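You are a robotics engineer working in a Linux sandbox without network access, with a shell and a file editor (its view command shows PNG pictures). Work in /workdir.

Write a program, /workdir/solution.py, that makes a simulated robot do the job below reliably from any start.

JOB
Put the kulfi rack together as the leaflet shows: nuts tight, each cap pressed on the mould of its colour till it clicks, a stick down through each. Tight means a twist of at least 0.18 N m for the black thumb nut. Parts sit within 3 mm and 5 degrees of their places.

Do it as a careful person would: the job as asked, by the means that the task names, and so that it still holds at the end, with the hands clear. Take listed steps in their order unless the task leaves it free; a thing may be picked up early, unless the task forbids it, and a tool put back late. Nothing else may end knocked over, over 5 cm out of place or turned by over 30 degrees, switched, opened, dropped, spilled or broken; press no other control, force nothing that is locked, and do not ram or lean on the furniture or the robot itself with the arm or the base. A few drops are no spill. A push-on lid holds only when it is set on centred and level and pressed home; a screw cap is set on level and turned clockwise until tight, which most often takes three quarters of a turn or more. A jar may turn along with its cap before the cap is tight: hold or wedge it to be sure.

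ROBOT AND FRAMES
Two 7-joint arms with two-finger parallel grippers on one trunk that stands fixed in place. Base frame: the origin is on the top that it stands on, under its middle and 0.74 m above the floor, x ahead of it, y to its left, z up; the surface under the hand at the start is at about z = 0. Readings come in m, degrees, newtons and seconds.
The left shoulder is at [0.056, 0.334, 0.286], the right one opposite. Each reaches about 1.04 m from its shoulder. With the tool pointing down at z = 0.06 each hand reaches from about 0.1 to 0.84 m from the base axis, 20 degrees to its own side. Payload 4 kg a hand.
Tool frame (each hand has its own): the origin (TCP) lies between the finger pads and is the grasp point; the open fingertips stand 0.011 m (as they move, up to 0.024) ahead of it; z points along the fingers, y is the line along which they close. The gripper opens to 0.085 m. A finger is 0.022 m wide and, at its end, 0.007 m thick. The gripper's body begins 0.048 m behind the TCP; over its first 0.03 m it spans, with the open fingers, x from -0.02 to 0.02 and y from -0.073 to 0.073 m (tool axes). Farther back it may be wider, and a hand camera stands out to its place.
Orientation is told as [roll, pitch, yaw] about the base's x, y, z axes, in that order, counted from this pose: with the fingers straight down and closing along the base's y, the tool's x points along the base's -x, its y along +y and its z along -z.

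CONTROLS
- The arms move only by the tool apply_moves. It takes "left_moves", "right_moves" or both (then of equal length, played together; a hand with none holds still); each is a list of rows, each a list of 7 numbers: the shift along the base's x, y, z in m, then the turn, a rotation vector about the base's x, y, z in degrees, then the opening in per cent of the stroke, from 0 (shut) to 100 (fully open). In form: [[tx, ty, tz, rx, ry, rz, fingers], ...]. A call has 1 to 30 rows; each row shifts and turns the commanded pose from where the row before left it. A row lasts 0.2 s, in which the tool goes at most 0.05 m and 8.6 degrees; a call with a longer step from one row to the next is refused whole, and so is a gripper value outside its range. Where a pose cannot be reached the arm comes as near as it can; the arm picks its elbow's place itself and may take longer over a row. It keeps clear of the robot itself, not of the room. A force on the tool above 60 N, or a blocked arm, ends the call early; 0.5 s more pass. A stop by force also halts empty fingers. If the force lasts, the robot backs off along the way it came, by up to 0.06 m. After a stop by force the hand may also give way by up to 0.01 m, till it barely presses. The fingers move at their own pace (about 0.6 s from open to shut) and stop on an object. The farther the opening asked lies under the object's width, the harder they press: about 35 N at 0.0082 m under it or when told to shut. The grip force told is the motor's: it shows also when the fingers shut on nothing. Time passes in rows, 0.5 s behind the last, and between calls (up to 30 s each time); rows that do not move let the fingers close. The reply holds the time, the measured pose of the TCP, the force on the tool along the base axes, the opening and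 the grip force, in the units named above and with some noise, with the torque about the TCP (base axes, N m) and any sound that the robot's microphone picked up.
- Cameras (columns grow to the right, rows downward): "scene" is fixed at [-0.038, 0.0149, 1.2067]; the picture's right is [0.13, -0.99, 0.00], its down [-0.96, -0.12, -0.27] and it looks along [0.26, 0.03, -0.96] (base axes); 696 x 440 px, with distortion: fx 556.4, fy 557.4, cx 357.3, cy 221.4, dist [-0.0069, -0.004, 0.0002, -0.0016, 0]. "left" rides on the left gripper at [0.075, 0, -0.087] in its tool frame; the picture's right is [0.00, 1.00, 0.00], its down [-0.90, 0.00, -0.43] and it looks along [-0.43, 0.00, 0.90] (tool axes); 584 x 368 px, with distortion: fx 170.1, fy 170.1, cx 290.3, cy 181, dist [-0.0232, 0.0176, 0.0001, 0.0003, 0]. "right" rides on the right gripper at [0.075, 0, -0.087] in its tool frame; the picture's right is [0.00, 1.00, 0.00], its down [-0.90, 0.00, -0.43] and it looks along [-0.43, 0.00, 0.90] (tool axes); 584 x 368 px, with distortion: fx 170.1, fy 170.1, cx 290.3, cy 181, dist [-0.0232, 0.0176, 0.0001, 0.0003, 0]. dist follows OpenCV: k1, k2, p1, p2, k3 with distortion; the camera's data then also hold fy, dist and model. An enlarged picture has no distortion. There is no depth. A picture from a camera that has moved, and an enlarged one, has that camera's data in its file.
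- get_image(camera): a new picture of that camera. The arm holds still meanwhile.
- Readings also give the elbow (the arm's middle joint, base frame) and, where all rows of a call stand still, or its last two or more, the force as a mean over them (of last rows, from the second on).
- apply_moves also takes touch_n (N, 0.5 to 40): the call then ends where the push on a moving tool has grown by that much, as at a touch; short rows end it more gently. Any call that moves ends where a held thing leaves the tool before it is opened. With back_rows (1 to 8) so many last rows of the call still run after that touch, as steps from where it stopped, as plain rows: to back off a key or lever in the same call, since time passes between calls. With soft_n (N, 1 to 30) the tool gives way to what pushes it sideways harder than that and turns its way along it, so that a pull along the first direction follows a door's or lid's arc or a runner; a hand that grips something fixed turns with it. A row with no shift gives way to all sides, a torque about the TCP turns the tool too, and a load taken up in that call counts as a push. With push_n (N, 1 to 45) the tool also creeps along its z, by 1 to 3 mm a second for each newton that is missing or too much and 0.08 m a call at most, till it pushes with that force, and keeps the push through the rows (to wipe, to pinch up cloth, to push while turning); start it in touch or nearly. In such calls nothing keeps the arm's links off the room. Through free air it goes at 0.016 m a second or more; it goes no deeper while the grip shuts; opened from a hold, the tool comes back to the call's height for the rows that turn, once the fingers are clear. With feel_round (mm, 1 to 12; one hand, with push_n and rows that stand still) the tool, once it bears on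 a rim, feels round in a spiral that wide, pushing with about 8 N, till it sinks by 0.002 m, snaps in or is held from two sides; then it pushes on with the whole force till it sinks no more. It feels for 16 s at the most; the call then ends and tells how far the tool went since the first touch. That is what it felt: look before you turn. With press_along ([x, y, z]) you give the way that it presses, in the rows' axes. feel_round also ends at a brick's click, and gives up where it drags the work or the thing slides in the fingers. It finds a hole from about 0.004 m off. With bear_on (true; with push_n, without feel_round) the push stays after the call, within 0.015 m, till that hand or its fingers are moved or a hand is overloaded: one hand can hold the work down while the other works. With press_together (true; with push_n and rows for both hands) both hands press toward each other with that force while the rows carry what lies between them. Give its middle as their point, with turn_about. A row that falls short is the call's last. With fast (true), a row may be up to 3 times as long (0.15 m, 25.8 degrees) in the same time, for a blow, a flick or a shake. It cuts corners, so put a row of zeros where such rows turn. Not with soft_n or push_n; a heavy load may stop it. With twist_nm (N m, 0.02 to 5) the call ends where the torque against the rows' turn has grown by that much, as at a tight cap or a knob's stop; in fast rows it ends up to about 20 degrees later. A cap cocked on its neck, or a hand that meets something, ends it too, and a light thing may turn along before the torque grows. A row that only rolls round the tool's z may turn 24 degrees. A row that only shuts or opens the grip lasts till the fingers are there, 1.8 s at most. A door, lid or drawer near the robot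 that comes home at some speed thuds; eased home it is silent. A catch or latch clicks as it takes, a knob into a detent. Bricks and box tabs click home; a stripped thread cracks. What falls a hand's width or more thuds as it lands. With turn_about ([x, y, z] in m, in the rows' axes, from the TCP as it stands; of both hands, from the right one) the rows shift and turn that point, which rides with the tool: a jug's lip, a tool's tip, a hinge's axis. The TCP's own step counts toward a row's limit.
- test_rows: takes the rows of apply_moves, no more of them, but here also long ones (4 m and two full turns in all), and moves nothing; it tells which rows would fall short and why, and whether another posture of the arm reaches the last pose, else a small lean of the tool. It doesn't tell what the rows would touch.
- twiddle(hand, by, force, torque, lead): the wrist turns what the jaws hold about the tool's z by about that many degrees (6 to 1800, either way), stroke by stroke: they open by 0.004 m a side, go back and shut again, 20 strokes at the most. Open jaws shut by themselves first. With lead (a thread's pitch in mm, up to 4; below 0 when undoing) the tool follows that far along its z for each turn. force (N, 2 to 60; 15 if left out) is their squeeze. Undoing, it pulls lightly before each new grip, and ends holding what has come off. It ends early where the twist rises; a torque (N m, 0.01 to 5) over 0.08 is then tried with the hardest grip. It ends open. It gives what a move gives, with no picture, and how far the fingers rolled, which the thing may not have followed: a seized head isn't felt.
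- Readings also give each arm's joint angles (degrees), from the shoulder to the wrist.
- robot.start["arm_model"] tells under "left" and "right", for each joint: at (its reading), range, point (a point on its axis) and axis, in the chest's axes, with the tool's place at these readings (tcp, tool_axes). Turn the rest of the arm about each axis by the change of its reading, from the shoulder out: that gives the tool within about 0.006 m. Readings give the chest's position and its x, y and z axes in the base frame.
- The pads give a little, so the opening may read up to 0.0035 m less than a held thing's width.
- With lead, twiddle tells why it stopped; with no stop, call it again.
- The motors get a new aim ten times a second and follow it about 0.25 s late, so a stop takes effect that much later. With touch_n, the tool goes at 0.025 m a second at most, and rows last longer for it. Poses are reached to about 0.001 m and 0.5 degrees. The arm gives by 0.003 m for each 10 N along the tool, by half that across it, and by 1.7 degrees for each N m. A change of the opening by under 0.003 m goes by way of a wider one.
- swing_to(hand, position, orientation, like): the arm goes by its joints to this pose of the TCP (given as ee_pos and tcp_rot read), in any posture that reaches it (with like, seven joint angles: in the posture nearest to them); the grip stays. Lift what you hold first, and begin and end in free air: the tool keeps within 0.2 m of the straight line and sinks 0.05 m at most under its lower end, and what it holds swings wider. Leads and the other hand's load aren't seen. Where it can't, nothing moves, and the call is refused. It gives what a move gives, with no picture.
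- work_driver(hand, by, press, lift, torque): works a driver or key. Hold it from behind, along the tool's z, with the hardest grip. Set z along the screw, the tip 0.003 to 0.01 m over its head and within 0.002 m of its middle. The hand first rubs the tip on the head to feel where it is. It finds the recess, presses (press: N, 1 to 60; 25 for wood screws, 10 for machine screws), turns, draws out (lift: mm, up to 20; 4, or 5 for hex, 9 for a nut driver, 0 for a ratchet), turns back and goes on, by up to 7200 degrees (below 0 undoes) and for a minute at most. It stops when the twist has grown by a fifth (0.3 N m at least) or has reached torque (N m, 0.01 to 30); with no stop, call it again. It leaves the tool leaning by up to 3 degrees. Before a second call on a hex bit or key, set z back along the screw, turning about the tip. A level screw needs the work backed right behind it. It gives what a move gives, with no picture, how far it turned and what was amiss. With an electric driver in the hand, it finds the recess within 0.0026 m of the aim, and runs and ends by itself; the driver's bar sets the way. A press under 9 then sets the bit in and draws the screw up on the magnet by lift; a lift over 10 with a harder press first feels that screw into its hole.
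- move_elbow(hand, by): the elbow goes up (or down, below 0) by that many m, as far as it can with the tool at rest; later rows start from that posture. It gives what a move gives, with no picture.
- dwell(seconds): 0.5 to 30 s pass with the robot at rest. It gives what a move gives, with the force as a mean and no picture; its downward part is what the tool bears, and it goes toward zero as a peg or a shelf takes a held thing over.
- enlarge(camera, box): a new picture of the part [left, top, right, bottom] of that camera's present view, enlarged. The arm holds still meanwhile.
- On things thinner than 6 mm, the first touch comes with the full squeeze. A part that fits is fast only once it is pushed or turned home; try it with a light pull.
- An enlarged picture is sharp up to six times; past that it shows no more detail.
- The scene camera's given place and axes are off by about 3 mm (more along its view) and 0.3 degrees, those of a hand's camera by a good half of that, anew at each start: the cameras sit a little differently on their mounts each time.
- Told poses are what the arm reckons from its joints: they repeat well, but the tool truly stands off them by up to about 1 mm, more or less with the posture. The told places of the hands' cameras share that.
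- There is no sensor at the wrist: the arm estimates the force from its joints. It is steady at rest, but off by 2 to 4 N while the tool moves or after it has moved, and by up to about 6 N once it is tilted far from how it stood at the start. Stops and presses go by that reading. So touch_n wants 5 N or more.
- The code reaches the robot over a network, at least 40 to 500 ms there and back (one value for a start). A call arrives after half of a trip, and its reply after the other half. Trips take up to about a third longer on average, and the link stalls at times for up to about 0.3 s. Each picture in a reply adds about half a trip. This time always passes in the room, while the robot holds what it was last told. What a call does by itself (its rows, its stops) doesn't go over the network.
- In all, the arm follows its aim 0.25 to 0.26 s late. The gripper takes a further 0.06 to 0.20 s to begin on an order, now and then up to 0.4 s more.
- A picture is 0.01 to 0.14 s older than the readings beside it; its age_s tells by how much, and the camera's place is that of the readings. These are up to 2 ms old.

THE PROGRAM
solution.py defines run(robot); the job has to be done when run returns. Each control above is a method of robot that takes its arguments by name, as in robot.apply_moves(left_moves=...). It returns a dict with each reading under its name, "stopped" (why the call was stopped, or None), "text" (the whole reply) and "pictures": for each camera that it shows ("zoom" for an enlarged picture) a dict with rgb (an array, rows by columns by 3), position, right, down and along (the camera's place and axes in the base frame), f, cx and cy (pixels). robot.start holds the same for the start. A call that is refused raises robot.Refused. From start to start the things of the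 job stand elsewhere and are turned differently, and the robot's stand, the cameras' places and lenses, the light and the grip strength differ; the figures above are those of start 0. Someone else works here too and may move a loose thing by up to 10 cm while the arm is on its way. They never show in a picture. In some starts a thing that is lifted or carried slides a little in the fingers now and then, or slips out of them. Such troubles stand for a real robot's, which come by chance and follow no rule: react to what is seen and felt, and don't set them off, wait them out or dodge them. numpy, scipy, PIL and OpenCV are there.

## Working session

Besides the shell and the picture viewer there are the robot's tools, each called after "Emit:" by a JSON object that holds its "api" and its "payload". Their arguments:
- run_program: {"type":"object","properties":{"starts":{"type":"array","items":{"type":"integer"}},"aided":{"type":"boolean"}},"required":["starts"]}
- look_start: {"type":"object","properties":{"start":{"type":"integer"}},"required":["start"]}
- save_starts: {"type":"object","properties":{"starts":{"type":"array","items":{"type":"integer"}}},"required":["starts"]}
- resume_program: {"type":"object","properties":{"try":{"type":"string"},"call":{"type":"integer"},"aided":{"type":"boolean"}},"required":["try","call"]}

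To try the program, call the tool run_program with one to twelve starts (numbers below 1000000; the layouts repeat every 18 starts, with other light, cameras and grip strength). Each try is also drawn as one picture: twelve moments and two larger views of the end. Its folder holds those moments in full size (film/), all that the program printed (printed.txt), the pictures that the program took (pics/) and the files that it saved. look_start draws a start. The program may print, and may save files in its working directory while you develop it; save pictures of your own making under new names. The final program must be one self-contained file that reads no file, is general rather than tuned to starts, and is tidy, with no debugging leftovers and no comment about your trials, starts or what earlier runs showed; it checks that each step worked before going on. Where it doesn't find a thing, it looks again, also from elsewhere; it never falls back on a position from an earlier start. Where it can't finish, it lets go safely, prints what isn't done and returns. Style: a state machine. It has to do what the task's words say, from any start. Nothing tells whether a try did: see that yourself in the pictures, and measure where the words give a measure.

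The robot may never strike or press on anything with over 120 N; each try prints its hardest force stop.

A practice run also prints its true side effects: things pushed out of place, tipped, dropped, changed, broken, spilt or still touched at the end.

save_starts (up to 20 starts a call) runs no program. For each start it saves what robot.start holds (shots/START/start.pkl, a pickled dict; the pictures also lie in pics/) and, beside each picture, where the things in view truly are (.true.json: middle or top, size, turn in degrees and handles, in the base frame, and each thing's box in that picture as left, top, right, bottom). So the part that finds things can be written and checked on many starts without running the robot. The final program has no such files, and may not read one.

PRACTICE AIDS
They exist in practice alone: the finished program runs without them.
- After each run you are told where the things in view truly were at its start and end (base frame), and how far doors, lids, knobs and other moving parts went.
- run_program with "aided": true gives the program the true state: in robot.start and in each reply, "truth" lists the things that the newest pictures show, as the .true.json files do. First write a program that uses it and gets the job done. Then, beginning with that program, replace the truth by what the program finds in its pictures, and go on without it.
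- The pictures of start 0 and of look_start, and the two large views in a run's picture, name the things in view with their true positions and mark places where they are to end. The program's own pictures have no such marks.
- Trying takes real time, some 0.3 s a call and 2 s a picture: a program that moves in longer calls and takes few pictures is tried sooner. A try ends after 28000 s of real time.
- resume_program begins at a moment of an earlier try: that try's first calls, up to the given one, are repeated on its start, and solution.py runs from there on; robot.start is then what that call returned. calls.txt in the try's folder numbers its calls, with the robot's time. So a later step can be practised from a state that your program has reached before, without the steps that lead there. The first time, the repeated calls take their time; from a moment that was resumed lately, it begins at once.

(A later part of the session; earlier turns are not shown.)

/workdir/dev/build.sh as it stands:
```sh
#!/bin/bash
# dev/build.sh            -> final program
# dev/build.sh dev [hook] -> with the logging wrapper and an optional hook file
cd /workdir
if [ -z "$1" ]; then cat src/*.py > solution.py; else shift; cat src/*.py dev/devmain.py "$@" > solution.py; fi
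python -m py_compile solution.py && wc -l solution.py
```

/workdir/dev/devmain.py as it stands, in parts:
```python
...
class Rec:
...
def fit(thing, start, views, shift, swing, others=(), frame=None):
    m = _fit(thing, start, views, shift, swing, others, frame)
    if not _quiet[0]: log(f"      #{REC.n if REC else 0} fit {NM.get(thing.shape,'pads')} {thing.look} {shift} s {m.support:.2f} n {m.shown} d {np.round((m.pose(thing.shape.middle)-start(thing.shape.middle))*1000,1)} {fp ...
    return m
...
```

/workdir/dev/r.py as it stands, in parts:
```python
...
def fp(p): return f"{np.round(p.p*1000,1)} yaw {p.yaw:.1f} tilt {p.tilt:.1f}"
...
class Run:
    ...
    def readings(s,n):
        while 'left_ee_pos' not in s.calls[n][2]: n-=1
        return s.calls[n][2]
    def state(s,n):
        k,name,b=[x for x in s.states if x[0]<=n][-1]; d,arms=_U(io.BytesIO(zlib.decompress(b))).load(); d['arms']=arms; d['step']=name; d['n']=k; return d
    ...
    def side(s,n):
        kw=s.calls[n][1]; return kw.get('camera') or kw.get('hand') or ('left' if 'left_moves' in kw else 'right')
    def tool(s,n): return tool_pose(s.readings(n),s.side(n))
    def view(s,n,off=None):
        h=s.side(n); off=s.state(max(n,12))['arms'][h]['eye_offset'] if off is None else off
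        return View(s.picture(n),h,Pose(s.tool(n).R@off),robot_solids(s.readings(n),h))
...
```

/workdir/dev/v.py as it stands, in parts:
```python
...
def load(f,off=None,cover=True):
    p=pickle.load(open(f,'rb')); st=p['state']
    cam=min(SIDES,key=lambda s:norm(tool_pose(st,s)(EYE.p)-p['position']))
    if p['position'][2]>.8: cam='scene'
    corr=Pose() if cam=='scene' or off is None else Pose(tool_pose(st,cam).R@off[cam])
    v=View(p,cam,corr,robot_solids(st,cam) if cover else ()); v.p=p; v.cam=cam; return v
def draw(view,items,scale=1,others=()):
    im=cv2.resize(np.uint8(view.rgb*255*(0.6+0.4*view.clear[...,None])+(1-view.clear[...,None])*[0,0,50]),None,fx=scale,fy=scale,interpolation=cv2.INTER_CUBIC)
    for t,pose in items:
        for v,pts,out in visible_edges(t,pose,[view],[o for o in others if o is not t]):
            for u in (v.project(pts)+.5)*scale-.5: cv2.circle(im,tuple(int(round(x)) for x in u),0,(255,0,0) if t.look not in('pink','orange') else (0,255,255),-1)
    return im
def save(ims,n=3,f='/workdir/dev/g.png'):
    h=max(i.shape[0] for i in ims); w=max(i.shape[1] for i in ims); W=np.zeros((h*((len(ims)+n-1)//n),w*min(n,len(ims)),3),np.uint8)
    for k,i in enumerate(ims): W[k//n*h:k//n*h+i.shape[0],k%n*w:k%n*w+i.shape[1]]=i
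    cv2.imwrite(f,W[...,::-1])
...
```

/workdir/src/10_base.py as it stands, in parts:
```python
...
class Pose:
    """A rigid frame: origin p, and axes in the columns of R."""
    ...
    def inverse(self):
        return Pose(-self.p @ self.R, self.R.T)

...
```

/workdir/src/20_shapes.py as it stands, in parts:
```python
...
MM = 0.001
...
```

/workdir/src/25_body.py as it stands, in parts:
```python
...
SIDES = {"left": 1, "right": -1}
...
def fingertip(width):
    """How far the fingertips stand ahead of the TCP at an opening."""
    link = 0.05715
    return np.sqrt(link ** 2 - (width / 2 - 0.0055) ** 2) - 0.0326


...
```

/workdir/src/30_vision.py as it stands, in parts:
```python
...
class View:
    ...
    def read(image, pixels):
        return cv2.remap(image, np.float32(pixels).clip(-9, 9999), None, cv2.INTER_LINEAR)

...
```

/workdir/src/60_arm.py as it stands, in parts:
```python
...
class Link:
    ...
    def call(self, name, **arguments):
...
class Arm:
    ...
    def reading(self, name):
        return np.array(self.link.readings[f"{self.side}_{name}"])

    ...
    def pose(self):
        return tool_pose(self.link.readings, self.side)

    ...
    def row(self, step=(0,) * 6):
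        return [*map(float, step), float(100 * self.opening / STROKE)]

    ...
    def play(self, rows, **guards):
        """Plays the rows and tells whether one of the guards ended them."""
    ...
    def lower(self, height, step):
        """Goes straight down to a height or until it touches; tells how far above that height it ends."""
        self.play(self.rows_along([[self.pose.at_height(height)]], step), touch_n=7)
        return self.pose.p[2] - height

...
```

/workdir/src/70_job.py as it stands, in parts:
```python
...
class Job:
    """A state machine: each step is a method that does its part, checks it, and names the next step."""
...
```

```bash
cd /workdir && grep -h -E "fit (CAP|RACK)|^\[.*(AIM|VERIFY|REACH).*cap" runs/018_start14/log.txt | sed -e 's/  */ /g' -e 's/mould cap//; s/kulfi rack base//' | cut -c1-170 | head -75
```

```text
 #65 fit RACK bright (8, 8, 3) s 0.68 n 627 d [ 1.1 1.4 -0.2] [ 399.7 -141.8 -0.3] yaw -89.2 tilt 0.0 |  err [ 1.7 2.2 -0.1] tilt 0
 #68 fit RACK bright (8, 8, 3) s 0.63 n 483 d [ 0.3 -0.1 -0.2] [ 400.1 -141.9 -0.5] yaw -89.0 tilt 0.0 |  err [ 2.1 2.1 -0.2] tilt 0
 #110 fit RACK bright (8, 8, 3) s 0.65 n 529 d [-0.8 0.8 0.5] [ 399.3 -141.1 -0. ] yaw -89.0 tilt 0.0 |  err [2.3 1.9 0.2] tilt 0
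 #127 fit RACK bright (8, 8, 3) s 0.70 n 548 d [-0.2 -0.4 -0.1] [ 399.1 -141.6 -0.1] yaw -88.8 tilt 0.0 |  err [2.1 1.4 0.2] tilt 0
 #130 fit RACK bright (8, 8, 3) s 0.73 n 525 d [ 0.1 -0.1 0. ] [ 399.2 -141.7 -0.1] yaw -88.8 tilt 0.1 |  err [2.2 1.4 0.2] tilt 0
 #153 fit RACK bright (8, 8, 3) s 0.68 n 360 d [1.4 0.4 0. ] [ 400.6 -141.3 -0.1] yaw -88.3 tilt 0.1 |  err [2.6 1.7 0.2] tilt 0
 #198 fit RACK bright (8, 8, 3) s 0.70 n 404 d [-0.2 1.3 -0.1] [ 400.3 -140. -0.2] yaw -88.4 tilt 0.1 |  err [1.4 2. 0.1] tilt 0
 #213 fit RACK bright (8, 8, 3) s 0.74 n 530 d [-1.3 -1.9 -0.7] [ 399.1 -141.9 -0.9] yaw -88.7 tilt 0.1 |  err [ 0.1 0.1 -0.6] tilt 0
 #216 fit RACK bright (8, 8, 3) s 0.73 n 491 d [-0.2 0.1 -0.2] [ 398.9 -141.8 -1.1] yaw -88.7 tilt 0.1 |  err [-0.1 0.2 -0.8] tilt 0
 #225 fit RACK bright (8, 8, 3) s 0.73 n 465 d [ 0.1 0.3 -0.2] [ 399. -141.5 -1.2] yaw -88.8 tilt 0.1 |  err [ 0. 0.5 -1. ] tilt 0
 #244 fit RACK bright (8, 8, 3) s 0.73 n 504 d [ 0.4 -0.8 0.1] [ 399.4 -142.4 -1.2] yaw -88.9 tilt 0.1 |  err [ 0.4 -0.4 -0.9] tilt 0
 #247 fit RACK bright (8, 8, 3) s 0.72 n 452 d [0.2 0.6 0.2] [ 399.6 -141.8 -1. ] yaw -88.8 tilt 0.1 |  err [ 0.6 0.2 -0.8] tilt 0
 #254 fit RACK bright (8, 8, 3) s 0.69 n 457 d [-0.1 -0.2 -0. ] [ 399.5 -142. -1. ] yaw -88.7 tilt 0.1 |  err [ 0.6 -0. -0.8] tilt 0
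 #270 fit RACK bright (8, 8, 3) s 0.72 n 481 d [1.1 0.6 0.1] [ 400.7 -141.4 -0.9] yaw -88.6 tilt 0.1 |  err [ 1.7 0.6 -0.7] tilt 0
 #273 fit RACK bright (8, 8, 3) s 0.70 n 406 d [-0.2 -0. 0.1] [ 400.5 -141.4 -0.8] yaw -88.7 tilt 0.1 |  err [ 1.5 0.6 -0.5] tilt 0
 #282 fit RACK bright (8, 8, 3) s 0.69 n 402 d [ 0.1 0. -0.3] [ 400.6 -141.4 -1.1] yaw -88.7 tilt 0.1 |  err [ 1.6 0.6 -0.9] tilt 0
 #297 fit RACK bright (8, 8, 3) s 0.72 n 384 d [-0.3 0.3 0.1] [ 400.3 -141.1 -1. ] yaw -88.6 tilt 0.1 |  err [ 1.3 0.9 -0.7] tilt 0
 #300 fit RACK bright (8, 8, 3) s 0.67 n 366 d [ 0.4 -0.2 0.3] [ 400.7 -141.3 -0.7] yaw -88.7 tilt 0.1 |  err [ 1.7 0.7 -0.4] tilt 0
 #307 fit RACK bright (8, 8, 3) s 0.65 n 340 d [-0.3 -0.3 -0.1] [ 400.4 -141.7 -0.8] yaw -88.7 tilt 0.0 |  err [ 1.5 0.3 -0.5] tilt 0
[545s #307] REACH pink cap
 #311 fit CAP pink (8, 8, 1) s 0.73 n 186 d [1.1 0.8 0.3] [287.5 -91.7 0.3] yaw 0.0 tilt 0.0 | pink  err [2.5 0.3 0.3] tilt 0
 #311 fit CAP pink (10, 10, 10) s 0.64 n 186 d [-1.6 -2.3 -2.4] [285.8 -93.6 -2.3] yaw 0.2 tilt 7.4 | pink  err [-0.3 -2.8 -2.4] tilt 0
 #313 fit CAP pink (8, 8, 1) s 0.72 n 158 d [-0.1 -0.4 0.3] [287.4 -92.1 0.6] yaw 0.0 tilt 0.0 | pink  err [ 2.4 -0.1 0.6] tilt 0
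 #313 fit CAP pink (10, 10, 10) s 0.62 n 154 d [-3. -3.6 -0.7] [285.7 -93.9 -0.2] yaw 0.3 tilt 8.7 | pink  err [-0.6 -3.2 -0.4] tilt 0
[565s #319] AIM pink cap
 #320 fit CAP pink (4, 0.6, 1) s 0.24 n 121 d [ 0.2 -0.2 0. ] [399.5 -55.4 129.1] yaw -132.5 tilt 0.3 | pink  err [1.5 0.7 0.1] tilt 1
 #320 fit CAP pink (12, 1, 14) s 0.50 n 115 d [-1.4 -3.1 2. ] [399.6 -56.5 131.4] yaw -132.5 tilt 11.5 | pink  err [-0.1 -2.2 2.1] tilt 1
 #321 fit RACK bright (8, 8, 3) s 0.72 n 403 d [-0.3 0.1 0.1] [ 400.1 -141.5 -0.7] yaw -88.7 tilt 0.0 |  err [ 1.2 0.5 -0.4] tilt 0
 #323 fit CAP pink (4, 0.6, 1) s 0.51 n 122 d [ 0.1 -0.2 -0.1] [400.2 -55. 96.3] yaw -132.2 tilt 0.8 | pink  err [ 0.1 -2.1 3.3] tilt 11
 #323 fit CAP pink (12, 1, 14) s 0.51 n 116 d [ 0.2 -0.4 -0.2] [400.2 -55.1 96.3] yaw -132.2 tilt 1.1 | pink  err [ 0.1 -2.3 3.2] tilt 11
 #324 fit RACK bright (8, 8, 3) s 0.69 n 372 d [ 0.3 -0.1 0.2] [ 400.5 -141.6 -0.4] yaw -88.7 tilt 0.0 |  err [ 1.5 0.4 -0.2] tilt 0
[575s #329] VERIFY pink cap
 #331 fit RACK bright (8, 8, 3) s 0.69 n 358 d [0.1 0.3 0.1] [ 400.6 -141.4 -0.3] yaw -88.7 tilt 0.0 |  err [ 1.6 0.6 -0.1] tilt 0
 #331 fit CAP pink (8, 8, 1) s 0.79 n 184 d [-1.1 -0. 0.4] [398.3 -54.6 70.1] yaw -88.7 tilt 0.0 | pink  err [2.3 0.3 0.1] tilt 0
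 #331 fit CAP pink (10, 10, 10) s 0.81 n 186 d [-1.1 0. 1.1] [398.3 -54.6 70.8] yaw -89.0 tilt 0.2 | pink  err [2.3 0.4 0.8] tilt 0
[575s #331] REACH green cap
 #336 fit CAP green (8, 8, 1) s 0.74 n 186 d [-1.4 -0.7 0.1] [ 168. -239.1 0. ] yaw 0.0 tilt 0.0 | green  err [ 0. -0.1 0. ] tilt 0
 #336 fit CAP green (10, 10, 10) s 0.74 n 186 d [-1.4 -0.6 0.4] [ 168. -239.1 0.3] yaw 0.1 tilt 0.3 | green  err [ 0. -0. 0.3] tilt 0
 #338 fit CAP green (8, 8, 1) s 0.72 n 159 d [ 0.1 0.4 -0.1] [ 168.1 -238.7 -0. ] yaw 0.0 tilt 0.0 | green  err [ 0.1 0.3 -0. ] tilt 0
 #338 fit CAP green (10, 10, 10) s 0.72 n 159 d [0.1 0.5 0. ] [ 168.1 -238.7 0. ] yaw 0.1 tilt 0.5 | green  err [0.2 0.4 0. ] tilt 0
[599s #344] AIM green cap
 #345 fit CAP green (4, 0.6, 1) s 0.65 n 118 d [ 0.3 0.4 -0.1] [ 401. -112.2 128.9] yaw 119.2 tilt 0.4 | green  err [ 1. -0.1 -0.1] tilt 1
 #345 fit CAP green (12, 1, 14) s 0.65 n 118 d [ 0.3 0.5 -0.2] [ 401. -112.1 128.8] yaw 119.2 tilt 0.3 | green  err [ 1. -0. -0.2] tilt 1
 #346 fit RACK bright (8, 8, 3) s 0.65 n 362 d [-1.3 -0.9 -0.6] [ 399.3 -142.3 -0.9] yaw -89.0 tilt 0.0 |  err [ 0.3 -0.3 -0.7] tilt 0
 #348 fit CAP green (4, 0.6, 1) s 0.55 n 118 d [ 0.1 0.5 -0.1] [ 399.2 -114.6 95.1] yaw 119.2 tilt 0.6 | green  err [ 1.1 -0.5 0.1] tilt 1
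 #348 fit CAP green (12, 1, 14) s 0.57 n 120 d [ 0.3 0.3 -1.5] [ 399.1 -114.2 93.7] yaw 119.2 tilt 3.0 | green  err [ 1.3 -0.7 -1.3] tilt 1
 #349 fit RACK bright (8, 8, 3) s 0.65 n 297 d [-0.3 0.5 -0.4] [ 399.1 -141.8 -1.3] yaw -88.8 tilt 0.0 |  err [ 0.1 0.2 -1. ] tilt 0
[610s #356] VERIFY green cap
 #358 fit RACK bright (8, 8, 3) s 0.66 n 344 d [-0. -0.4 0.1] [ 399. -142.1 -1.2] yaw -88.8 tilt 0.0 |  err [ 0. -0.2 -1. ] tilt 0
 #358 fit CAP green (8, 8, 1) s 0.66 n 186 d [0.2 0.3 0.5] [ 399.2 -113.2 69.3] yaw -88.8 tilt 0.0 | green  err [ 0.2 -0.2 -0.7] tilt 0
 #358 fit CAP green (10, 10, 10) s 0.69 n 186 d [0.2 0.3 1.4] [ 399.2 -113.2 70.2] yaw -88.7 tilt 0.3 | green  err [ 0.2 -0.2 0.2] tilt 0
[610s #358] REACH orange cap
 #362 fit CAP orange (8, 8, 1) s 0.71 n 186 d [0. 0.1 0.2] [ 99.9 117. 0.3] yaw -0.0 tilt 0.0 | orange  err [1.9 0. 0.3] tilt 0
 #362 fit CAP orange (10, 10, 10) s 0.71 n 186 d [-0. 0.1 0.7] [ 99.9 117. 0.9] yaw 0.0 tilt 0.3 | orange  err [ 1.9 -0. 0.9] tilt 0
 #364 fit CAP orange (8, 8, 1) s 0.72 n 185 d [-0.2 -0.1 0.2] [ 99.7 116.9 0.5] yaw -0.0 tilt 0.0 | orange  err [ 1.7 -0.1 0.5] tilt 0
 #364 fit CAP orange (10, 10, 10) s 0.72 n 185 d [-0.1 -0. 0.4] [ 99.8 117. 0.7] yaw 0.1 tilt 0.1 | orange  err [ 1.7 -0. 0.7] tilt 0
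[636s #370] AIM orange cap
 #371 fit CAP orange (4, 0.6, 1) s 0.75 n 124 d [ 0.1 -0.5 -0.2] [ 399.9 -171.3 128.4] yaw -161.7 tilt 0.1 | orange  err [ 1.9 -0.3 0.4] tilt 0
 #371 fit CAP orange (12, 1, 14) s 0.78 n 124 d [ 0. -0.7 -0.5] [ 399.8 -171.5 128.1] yaw -161.7 tilt 0.1 | orange  err [ 1.8 -0.5 0.1] tilt 0
 #372 fit RACK bright (8, 8, 3) s 0.57 n 424 d [2. 0.6 0.5] [ 401.1 -141.6 -0.7] yaw -88.8 tilt 0.0 |  err [ 2.1 0.4 -0.5] tilt 0
 #374 fit CAP orange (4, 0.6, 1) s 0.74 n 122 d [-0.1 -0.4 0.1] [ 402. -170.1 95. ] yaw -161.8 tilt 0.1 | orange  err [ 2. -0.1 0. ] tilt 0
 #374 fit CAP orange (12, 1, 14) s 0.74 n 123 d [-0. -0.5 0.1] [ 402.1 -170.2 95.1] yaw -161.8 tilt 0.1 | orange  err [ 2.1 -0.1 0.1] tilt 0
 #375 fit RACK bright (8, 8, 3) s 0.53 n 443 d [ 0.7 -0.2 0.5] [ 401.7 -141.8 -0.2] yaw -88.6 tilt 0.0 |  err [2.7 0.2 0. ] tilt 0
[647s #381] VERIFY orange cap
 #383 fit RACK bright (8, 8, 3) s 0.54 n 398 d [-0. 0. 0.] [ 401.7 -141.8 -0.2] yaw -88.5 tilt 0.0 |  err [2.7 0.2 0.1] tilt 0
 #383 fit CAP orange (8, 8, 1) s 0.69 n 186 d [ 0.1 -0.1 0.3] [ 402.3 -170.9 70.1] yaw -88.5 tilt 0.0 | orange  err [2.3 0.1 0.1] tilt 0
 #383 fit CAP orange (10, 10, 10) s 0.71 n 186 d [ 0.2 -0.1 0.9] [ 402.5 -170.8 70.7] yaw -88.3 tilt 0.5 | orange  err [2.4 0.1 0.7] tilt 0
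[647s #383] REACH blue cap
 #388 fit CAP blue (8, 8, 1) s 0.73 n 186 d [0.5 3.3 0.4] [274. 393.7 0.4] yaw -0.0 tilt 0.0 | blue  err [2. 0.7 0.4] tilt 0
 #388 fit CAP blue (10, 10, 10) s 0.63 n 186 d [-0.6 2.4 -2.4] [273.2 392.4 -2.4] yaw -0.1 tilt 2.2 | blue  err [ 0.9 -0.2 -2.5] tilt 0
 #390 fit CAP blue (8, 8, 1) s 0.76 n 148 d [-0.4 -0.3 0.2] [273.6 393.4 0.5] yaw 0.0 tilt 0.0 | blue  err [1.6 0.4 0.5] tilt 0
 #390 fit CAP blue (10, 10, 10) s 0.76 n 148 d [-0.4 -0.3 0.3] [273.6 393.3 0.6] yaw 0.0 tilt 0.4 | blue  err [1.6 0.4 0.6] tilt 0
[676s #396] AIM blue cap
 #397 fit CAP blue (4, 0.6, 1) s 0.33 n 115 d [-1.8 -1.1 -0.3] [ 402.5 -228.7 127.8] yaw -152.1 tilt 0.3 | blue  err [-0.4 -0.6 -0.2] tilt 0
 #397 fit CAP blue (12, 1, 14) s 0.58 n 111 d [-1.5 -1.7 2.2] [ 404.9 -228.2 130.6] yaw -152.1 tilt 11.2 | blue  err [-0.1 -1.2 2.3] tilt 0
```

```bash
cd /workdir && export OMP_NUM_THREADS=1; cat > dev/t5.py <<'E'
exec(open('dev/r.py').read())
r=Run('018_start14'); ims=[]
for n in (320,397,371):
    st=r.state(n); m=st['move']; v=r.view(n); tool=r.tool(n)
    bp=tool@Pose(Z*(fingertip(m.hold.width)-5*MM))
    print(n,fp(m.grip),r.readings(n)[r.side(n)+'_width'])
    ims.append(draw(v,[(m.part,tool@m.grip)]))
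    for sh,sw in (((4,.6,1),(.5,3,.5)),((4,2,1),(.5,.5,.5)),((12,2,14),(1,25,1))):
        k=fit(m.part,tool@m.grip,[v],sh,sw,frame=bp); print('   ',sh,round(k.support,2),fp(tool.inverse@k.pose))
        if sh[1]==2: ims.append(draw(v,[(m.part,k.pose)]))
save(ims,3)
E
python dev/t5.py
```

```text
320 [ 0.3  0.  38. ] yaw -0.1 tilt 179.8 0.0184
    (4, 0.6, 1) 0.24 [ 0.3  0.2 38. ] yaw -0.1 tilt 179.8
    (4, 2, 1) 0.71 [ 0.3  1.7 37.9] yaw -0.1 tilt 179.7
    (12, 2, 14) 0.71 [ 0.3  1.7 37.8] yaw -0.1 tilt 179.7
397 [-4.6  0.  39.6] yaw 0.3 tilt 169.9 0.0184
    (4, 0.6, 1) 0.33 [-6.8  0.1 39.5] yaw 0.3 tilt 169.5
    (4, 2, 1) 0.67 [-4.   1.3 39.5] yaw 0.3 tilt 169.9
    (12, 2, 14) 0.69 [-2.7  1.3 35.2] yaw 0.3 tilt 176.7
371 [ 4.   0.  38.2] yaw -0.3 tilt 170.0 0.0172
    (4, 0.6, 1) 0.75 [ 4.   0.6 38.4] yaw -0.3 tilt 169.8
    (4, 2, 1) 0.77 [ 4.   0.7 38.5] yaw -0.3 tilt 170.0
    (12, 2, 14) 0.78 [ 3.9  0.7 38.7] yaw -0.3 tilt 170.0
```

View /workdir/dev/g.png

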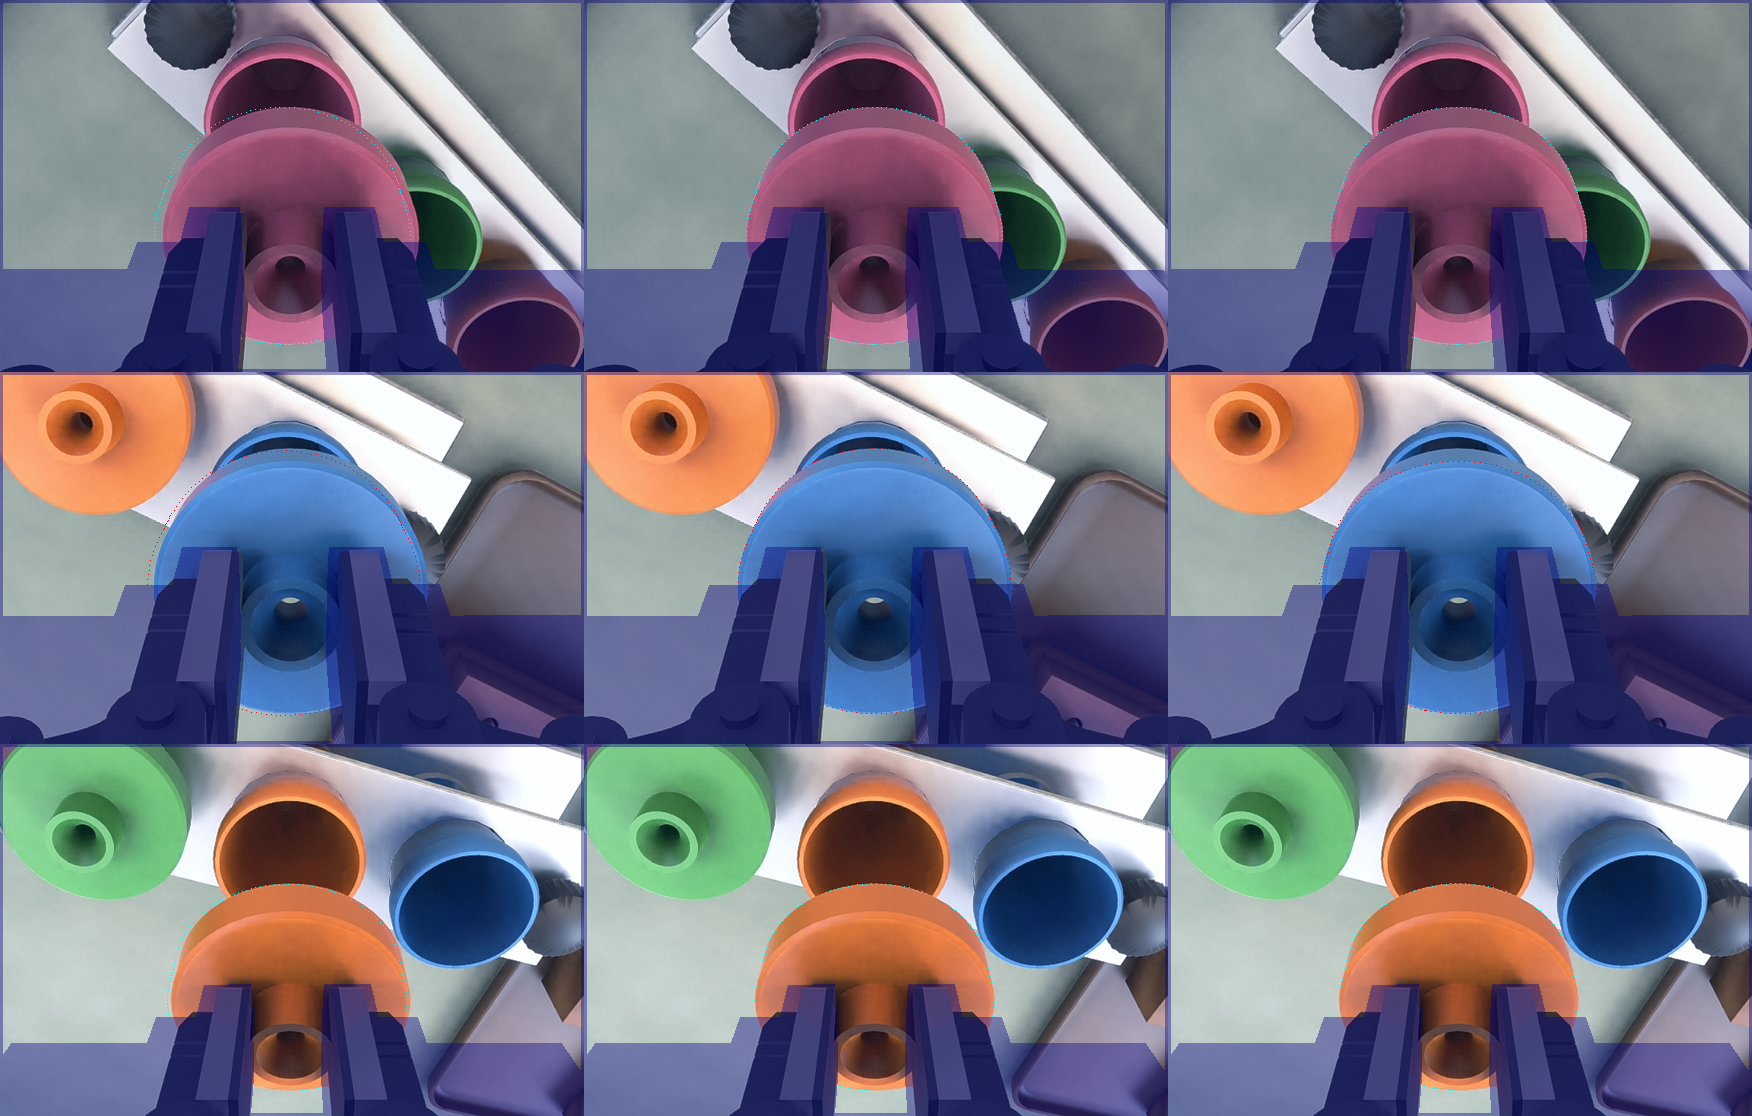

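```bash
cd /workdir && cat > dev/h_twist.py <<'E'
def run(robot):
    global REC
    REC = Rec(robot); REC.start = dict(REC.start, pictures={s: dict(f=170.1, cx=290.3, cy=181., rgb=np.zeros((368, 584, 3))) for s in SIDES})
    job = Job(REC); a = job.arms['right']; L = job.link
    def nut():
        T = L.call('get_image', camera='right')['truth']; T = T['things'] if isinstance(T, dict) else T
        return [(t['centre'], t['yaw'], t.get('tilt')) for t in T if 'nut' in t['name'] and t['centre'][2] > .05]
    a.opening = .0175
    print(nut(), a.pose.p)
    z0 = a.pose.p[2]
    for k in range(6):
        a.play([a.row([0,0,0,0,0,-7.5])] * 4, push_n=5, turn_about=[0.0005, 0, -.02])
        z = a.pose.p[2]; n0 = nut()
        a.play([a.row([0,0,.002,0,0,0])] * 2)
        print(30 * (k + 1), round(z, 4), n0, round(a.pose.p[2], 4), nut(), a.reading('contact_force'), L.heard)
        a.lower(z0 - .001, .0015)
E
dev/build.sh dev dev/h_twist.py
```

```text
1628 solution.py
```

Emit:
{"api": "resume_program", "payload": {"try": "018_start8", "call": 79, "aided": true}}

```text
start 8: the program ran to its end; ended at 165 s after 31 calls; force stops 0; side effects: kulfi nut is still touched; picture: runs/022_start8/film.png
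truly, at the start (base frame, m): kulfi rack base middle [0.359, -0.12, 0.031], turned -91.0 degrees; holed guide middle [0.272, -0.46, 0.022], turned -87.0 degrees; pink kulfi mould middle [0.456, 0.274, 0.035], turned 119.0 degrees; bamboo stick middle [0.341, -0.346, 0.069], turned -87.0 degrees; green kulfi mould middle [0.413, 0.086, 0.039], turned 31.0 degrees; bamboo stick middle [0.345, -0.386, 0.069], turned -87.0 degrees; orange kulfi mould middle [0.241, -0.107, 0.035], turned 67.0 degrees; bamboo stick middle [0.348, -0.427, 0.069], turned -87.0 degrees; blue kulfi mould middle [0.47, 0.19, 0.035], turned -15.0 degrees; bamboo stick middle [0.35, -0.467, 0.069], turned -87.0 degrees; black thumb nut middle [0.572, -0.523, 0.009], turned -95.0 degrees; black thumb nut middle [0.422, -0.522, 0.013], turned -154.0 degrees; pink mould cap middle [0.292, 0.22, 0.016], turned -90.0 degrees; green mould cap middle [0.295, 0.129, 0.016], turned 113.0 degrees; orange mould cap middle [0.196, 0.38, 0.012], turned 169.0 degrees; blue mould cap middle [0.107, 0.216, 0.012], turned 38.0 degrees
truly, at the end (base frame, m): kulfi rack base middle [0.359, -0.12, 0.031], turned -91.0 degrees; holed guide middle [0.359, -0.119, 0.051], turned -91.0 degrees; pink kulfi mould middle [0.456, 0.274, 0.035], turned 119.0 degrees; bamboo stick middle [0.341, -0.346, 0.069], turned -87.0 degrees; green kulfi mould middle [0.413, 0.086, 0.039], turned 31.0 degrees; bamboo stick middle [0.344, -0.386, 0.069], turned -87.0 degrees; orange kulfi mould middle [0.241, -0.107, 0.035], turned 67.0 degrees; blue kulfi mould middle [0.47, 0.19, 0.035], turned -15.0 degrees; bamboo stick middle [0.35, -0.467, 0.069], turned -87.0 degrees; black thumb nut middle [0.572, -0.523, 0.009],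 turned -95.0 degrees; black thumb nut middle [0.362, 0.005, 0.068], turned -129.0 degrees; pink mould cap middle [0.292, 0.22, 0.016], turned -90.0 degrees; green mould cap middle [0.295, 0.129, 0.016], turned 113.0 degrees; orange mould cap middle [0.196, 0.38, 0.012], turned 169.0 degrees; blue mould cap middle [0.107, 0.216, 0.012], turned 38.0 degrees; black tray middle [0.339, 0.185, 0.006], turned -90.0 degrees
[([0.362, 0.005, 0.068], 53.0, 0)] [0.4 0.  0.1]
30 0.0907 [([0.362, 0.005, 0.068], 23.0, 0)] 0.0908 [([0.362, 0.005, 0.068], 23.0, 0)] [-1.1  2.9 -4.8] 
60 0.0907 [([0.362, 0.005, 0.068], -8.0, 0)] 0.0907 [([0.362, 0.005, 0.068], -8.0, 0)] [-0.4  0.7 -4.2] 
90 0.0905 [([0.362, 0.005, 0.068], -38.0, 0)] 0.0906 [([0.362, 0.005, 0.068], -38.0, 0)] [-0.7  1.  -4.5] 
120 0.0904 [([0.362, 0.005, 0.068], -68.0, 0)] 0.0905 [([0.362, 0.005, 0.068], -68.0, 0)] [-0.5  1.  -5.9] 
150 0.0904 [([0.362, 0.005, 0.068], -99.0, 0)] 0.0904 [([0.362, 0.005, 0.068], -99.0, 0)] [ 2.7 -1.9 -4.4] 
180 0.0903 [([0.362, 0.005, 0.068], -129.0, 0)] 0.0903 [([0.362, 0.005, 0.068], -129.0, 0)] [ 1.5 -1.1 -3.5]
```

```bash
cd /workdir && cat dev/p1.py && python - <<'E'
import json,glob,numpy as np
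for s in range(18):
    T={}
    for f in glob.glob(f'shots/{s}/pics/*.true.json'):
        j=json.load(open(f)); j=j['things'] if isinstance(j,dict) else j
        for t in j: T[(t['name'],tuple(t.get('centre') or t.get('top')))]=t
    print(s,' '.join(f"{k[0].split()[-1]}({k[1][0]:.2f},{k[1][1]:.2f}"+(f",{t['yaw']:.0f})" if k[0].split()[-1] in('base','guide') else ')') for k,t in sorted(T.items()) if k[0].split()[-1] in('base','guide','nut','leaflet')))
E
```

```text
# offline planning on true layouts
exec(open('/workdir/dev/v.py').read())
import json
NM={v:k for k,v in globals().items() if isinstance(v,Shape)}
def truth(k):
    T={}
    for kk in (k,k+18):
      for f in glob.glob(f'/workdir/shots/{kk}/pics/*.true.json'):
        j=json.load(open(f)); j=j['things'] if isinstance(j,dict) else j
        for t in j:
            if kk==k or not any(t['name']==n and norm(np.subtract(c,t['centre']))<(.035 if 'stick' in n else .1 if 'nut' in n else 9) for n,c in T): T[t['name'],tuple(t['centre'])]=t
    return list(T.values())
def table_of(k):
    tb=Table()
    for t in truth(k):
        n=t['name']; sh=BASE if 'base' in n else GUIDE if 'guide' in n else NUT if 'nut' in n else STICK if 'stick' in n else CAP if 'cap' in n else MOULD if 'mould' in n else None
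        th=[x for x in tb.things if x.shape is sh and not x.found and (sh not in(CAP,MOULD) or x.look in n)]
        if th: tb.note(th[0],flat(*t['centre'][:2],t['foot_top_z'][0],t['yaw'] if sh.period else 0))
    g=tb.groups[1][1]
    if g.found:
        p=g.pose if abs(wrap(g.pose.yaw+90))<90 else g.pose@flat(0,0,yaw=180)
        tb.note(tb.trays[1],(p@Pose([0,.064,0])).at_height(0))
        for s,h in zip(tb.groups[-2],STICK_HOLES): tb.note(s,tb.trays[1].pose@h)
    r=tb.rack.pose.p
    tb.note(tb.groups[0][0],flat(max(.53,r[0]+.2),r[1]-.03,0,-90))
    return tb
if __name__=='__main__':
  for k in map(int,sys.argv[1:]):
    tb=table_of(k); out=[]; t0=time.time()
    for seat in tb.seats:
        goal=tb.goal(seat) if not seat.below or seat.below.part else tb.rack.pose@seat.place
        parts=sorted([p for p in tb.loose_for(seat) if p.found],key=lambda p:norm(p.pose.p-goal.p))
        if not parts: out.append('?'); continue
        part=parts[0]; s=NM[seat.shape][0]+':'
        for _ in range(2):
            m=Planner(tb,part,[]).move_to(goal)
            if not m: s+=f'NONE{part.pose.p[:2]}->{goal.p[:2]}'; break
            sp=Space(tb,m.side,m.hold.width+OPEN_BY)
            s+=f"{m.side[0]}{180-m.pick.tilt:.0f}/{m.cost:.0f}"+('' if sp.route(rest_pose(m.side),sp.above(m.pick)) is not None else 'NOWAY')
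            if seat.shape is NUT and not m.spot: s+=f"a{Space(tb,m.side,m.hold.width+OPEN_BY,[part]).free_arc(m.place)}"
            if not m.spot: break
            part.pose=m.spot; s+='>'
        out.append(s); part.pose=goal; seat.part=part
        if seat.shape is GUIDE: tb.join_guide(part)
    print(k,f'{time.time()-t0:.0f}s',' '.join(out),flush=True)
0 nut(0.16,-0.28) nut(0.49,-0.55) guide(0.28,-0.35,-90) base(0.19,-0.03,-66)
1 nut(0.39,-0.26) nut(0.50,-0.29) guide(0.27,-0.26,-90) base(0.39,0.06,92)
2 nut(0.29,-0.53) nut(0.46,-0.49) guide(0.21,-0.40,-95) base(0.30,-0.08,-93)
3 nut(0.43,-0.25) nut(0.45,-0.10) guide(0.23,-0.10,-90) base(0.33,0.22,-77)
4 nut(0.30,-0.64) nut(0.33,-0.56) guide(0.23,-0.44,-92) base(0.15,-0.12,-91)
5 nut(0.27,-0.16) nut(0.41,-0.36) guide(0.28,-0.36,-86) base(0.31,0.08,-180)
6 nut(0.30,-0.32) nut(0.31,-0.39) guide(0.17,-0.39,-93) base(0.28,-0.08,-87)
7 nut(0.19,-0.36) nut(0.56,-0.46) guide(0.28,-0.45,-90) base(0.37,-0.13,-75)
8 nut(0.42,-0.52) nut(0.57,-0.52) guide(0.27,-0.46,-87) base(0.36,-0.12,-91)
9 nut(0.42,-0.25) nut(0.49,-0.35) guide(0.28,-0.35,-90) base(0.35,-0.04,-89)
10 nut(0.40,-0.41) nut(0.50,-0.43) guide(0.28,-0.45,-90) base(0.39,-0.14,-96)
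11 nut(0.03,-0.40) nut(0.30,-0.37) guide(0.18,-0.45,-89) base(0.28,-0.14,-93)
12 nut(0.20,-0.39) nut(0.27,-0.15) guide(0.28,-0.35,-92) base(0.35,-0.03,-91)
13 nut(0.27,-0.25) nut(0.46,-0.67) guide(0.28,-0.45,-90) base(0.36,-0.13,-90)
14 nut(0.48,-0.38) nut(0.50,-0.49) guide(0.28,-0.45,-90) base(0.40,-0.14,-89)
15 nut(0.14,-0.36) nut(0.44,-0.40) guide(0.24,-0.40,-92) base(0.33,-0.09,-99)
16 nut(0.14,-0.31) nut(0.46,-0.66) guide(0.28,-0.44,-89) base(0.30,-0.11,-129)
17 nut(0.36,-0.46) nut(0.44,-0.52) guide(0.23,-0.50,-90) base(0.27,-0.17,121)
```

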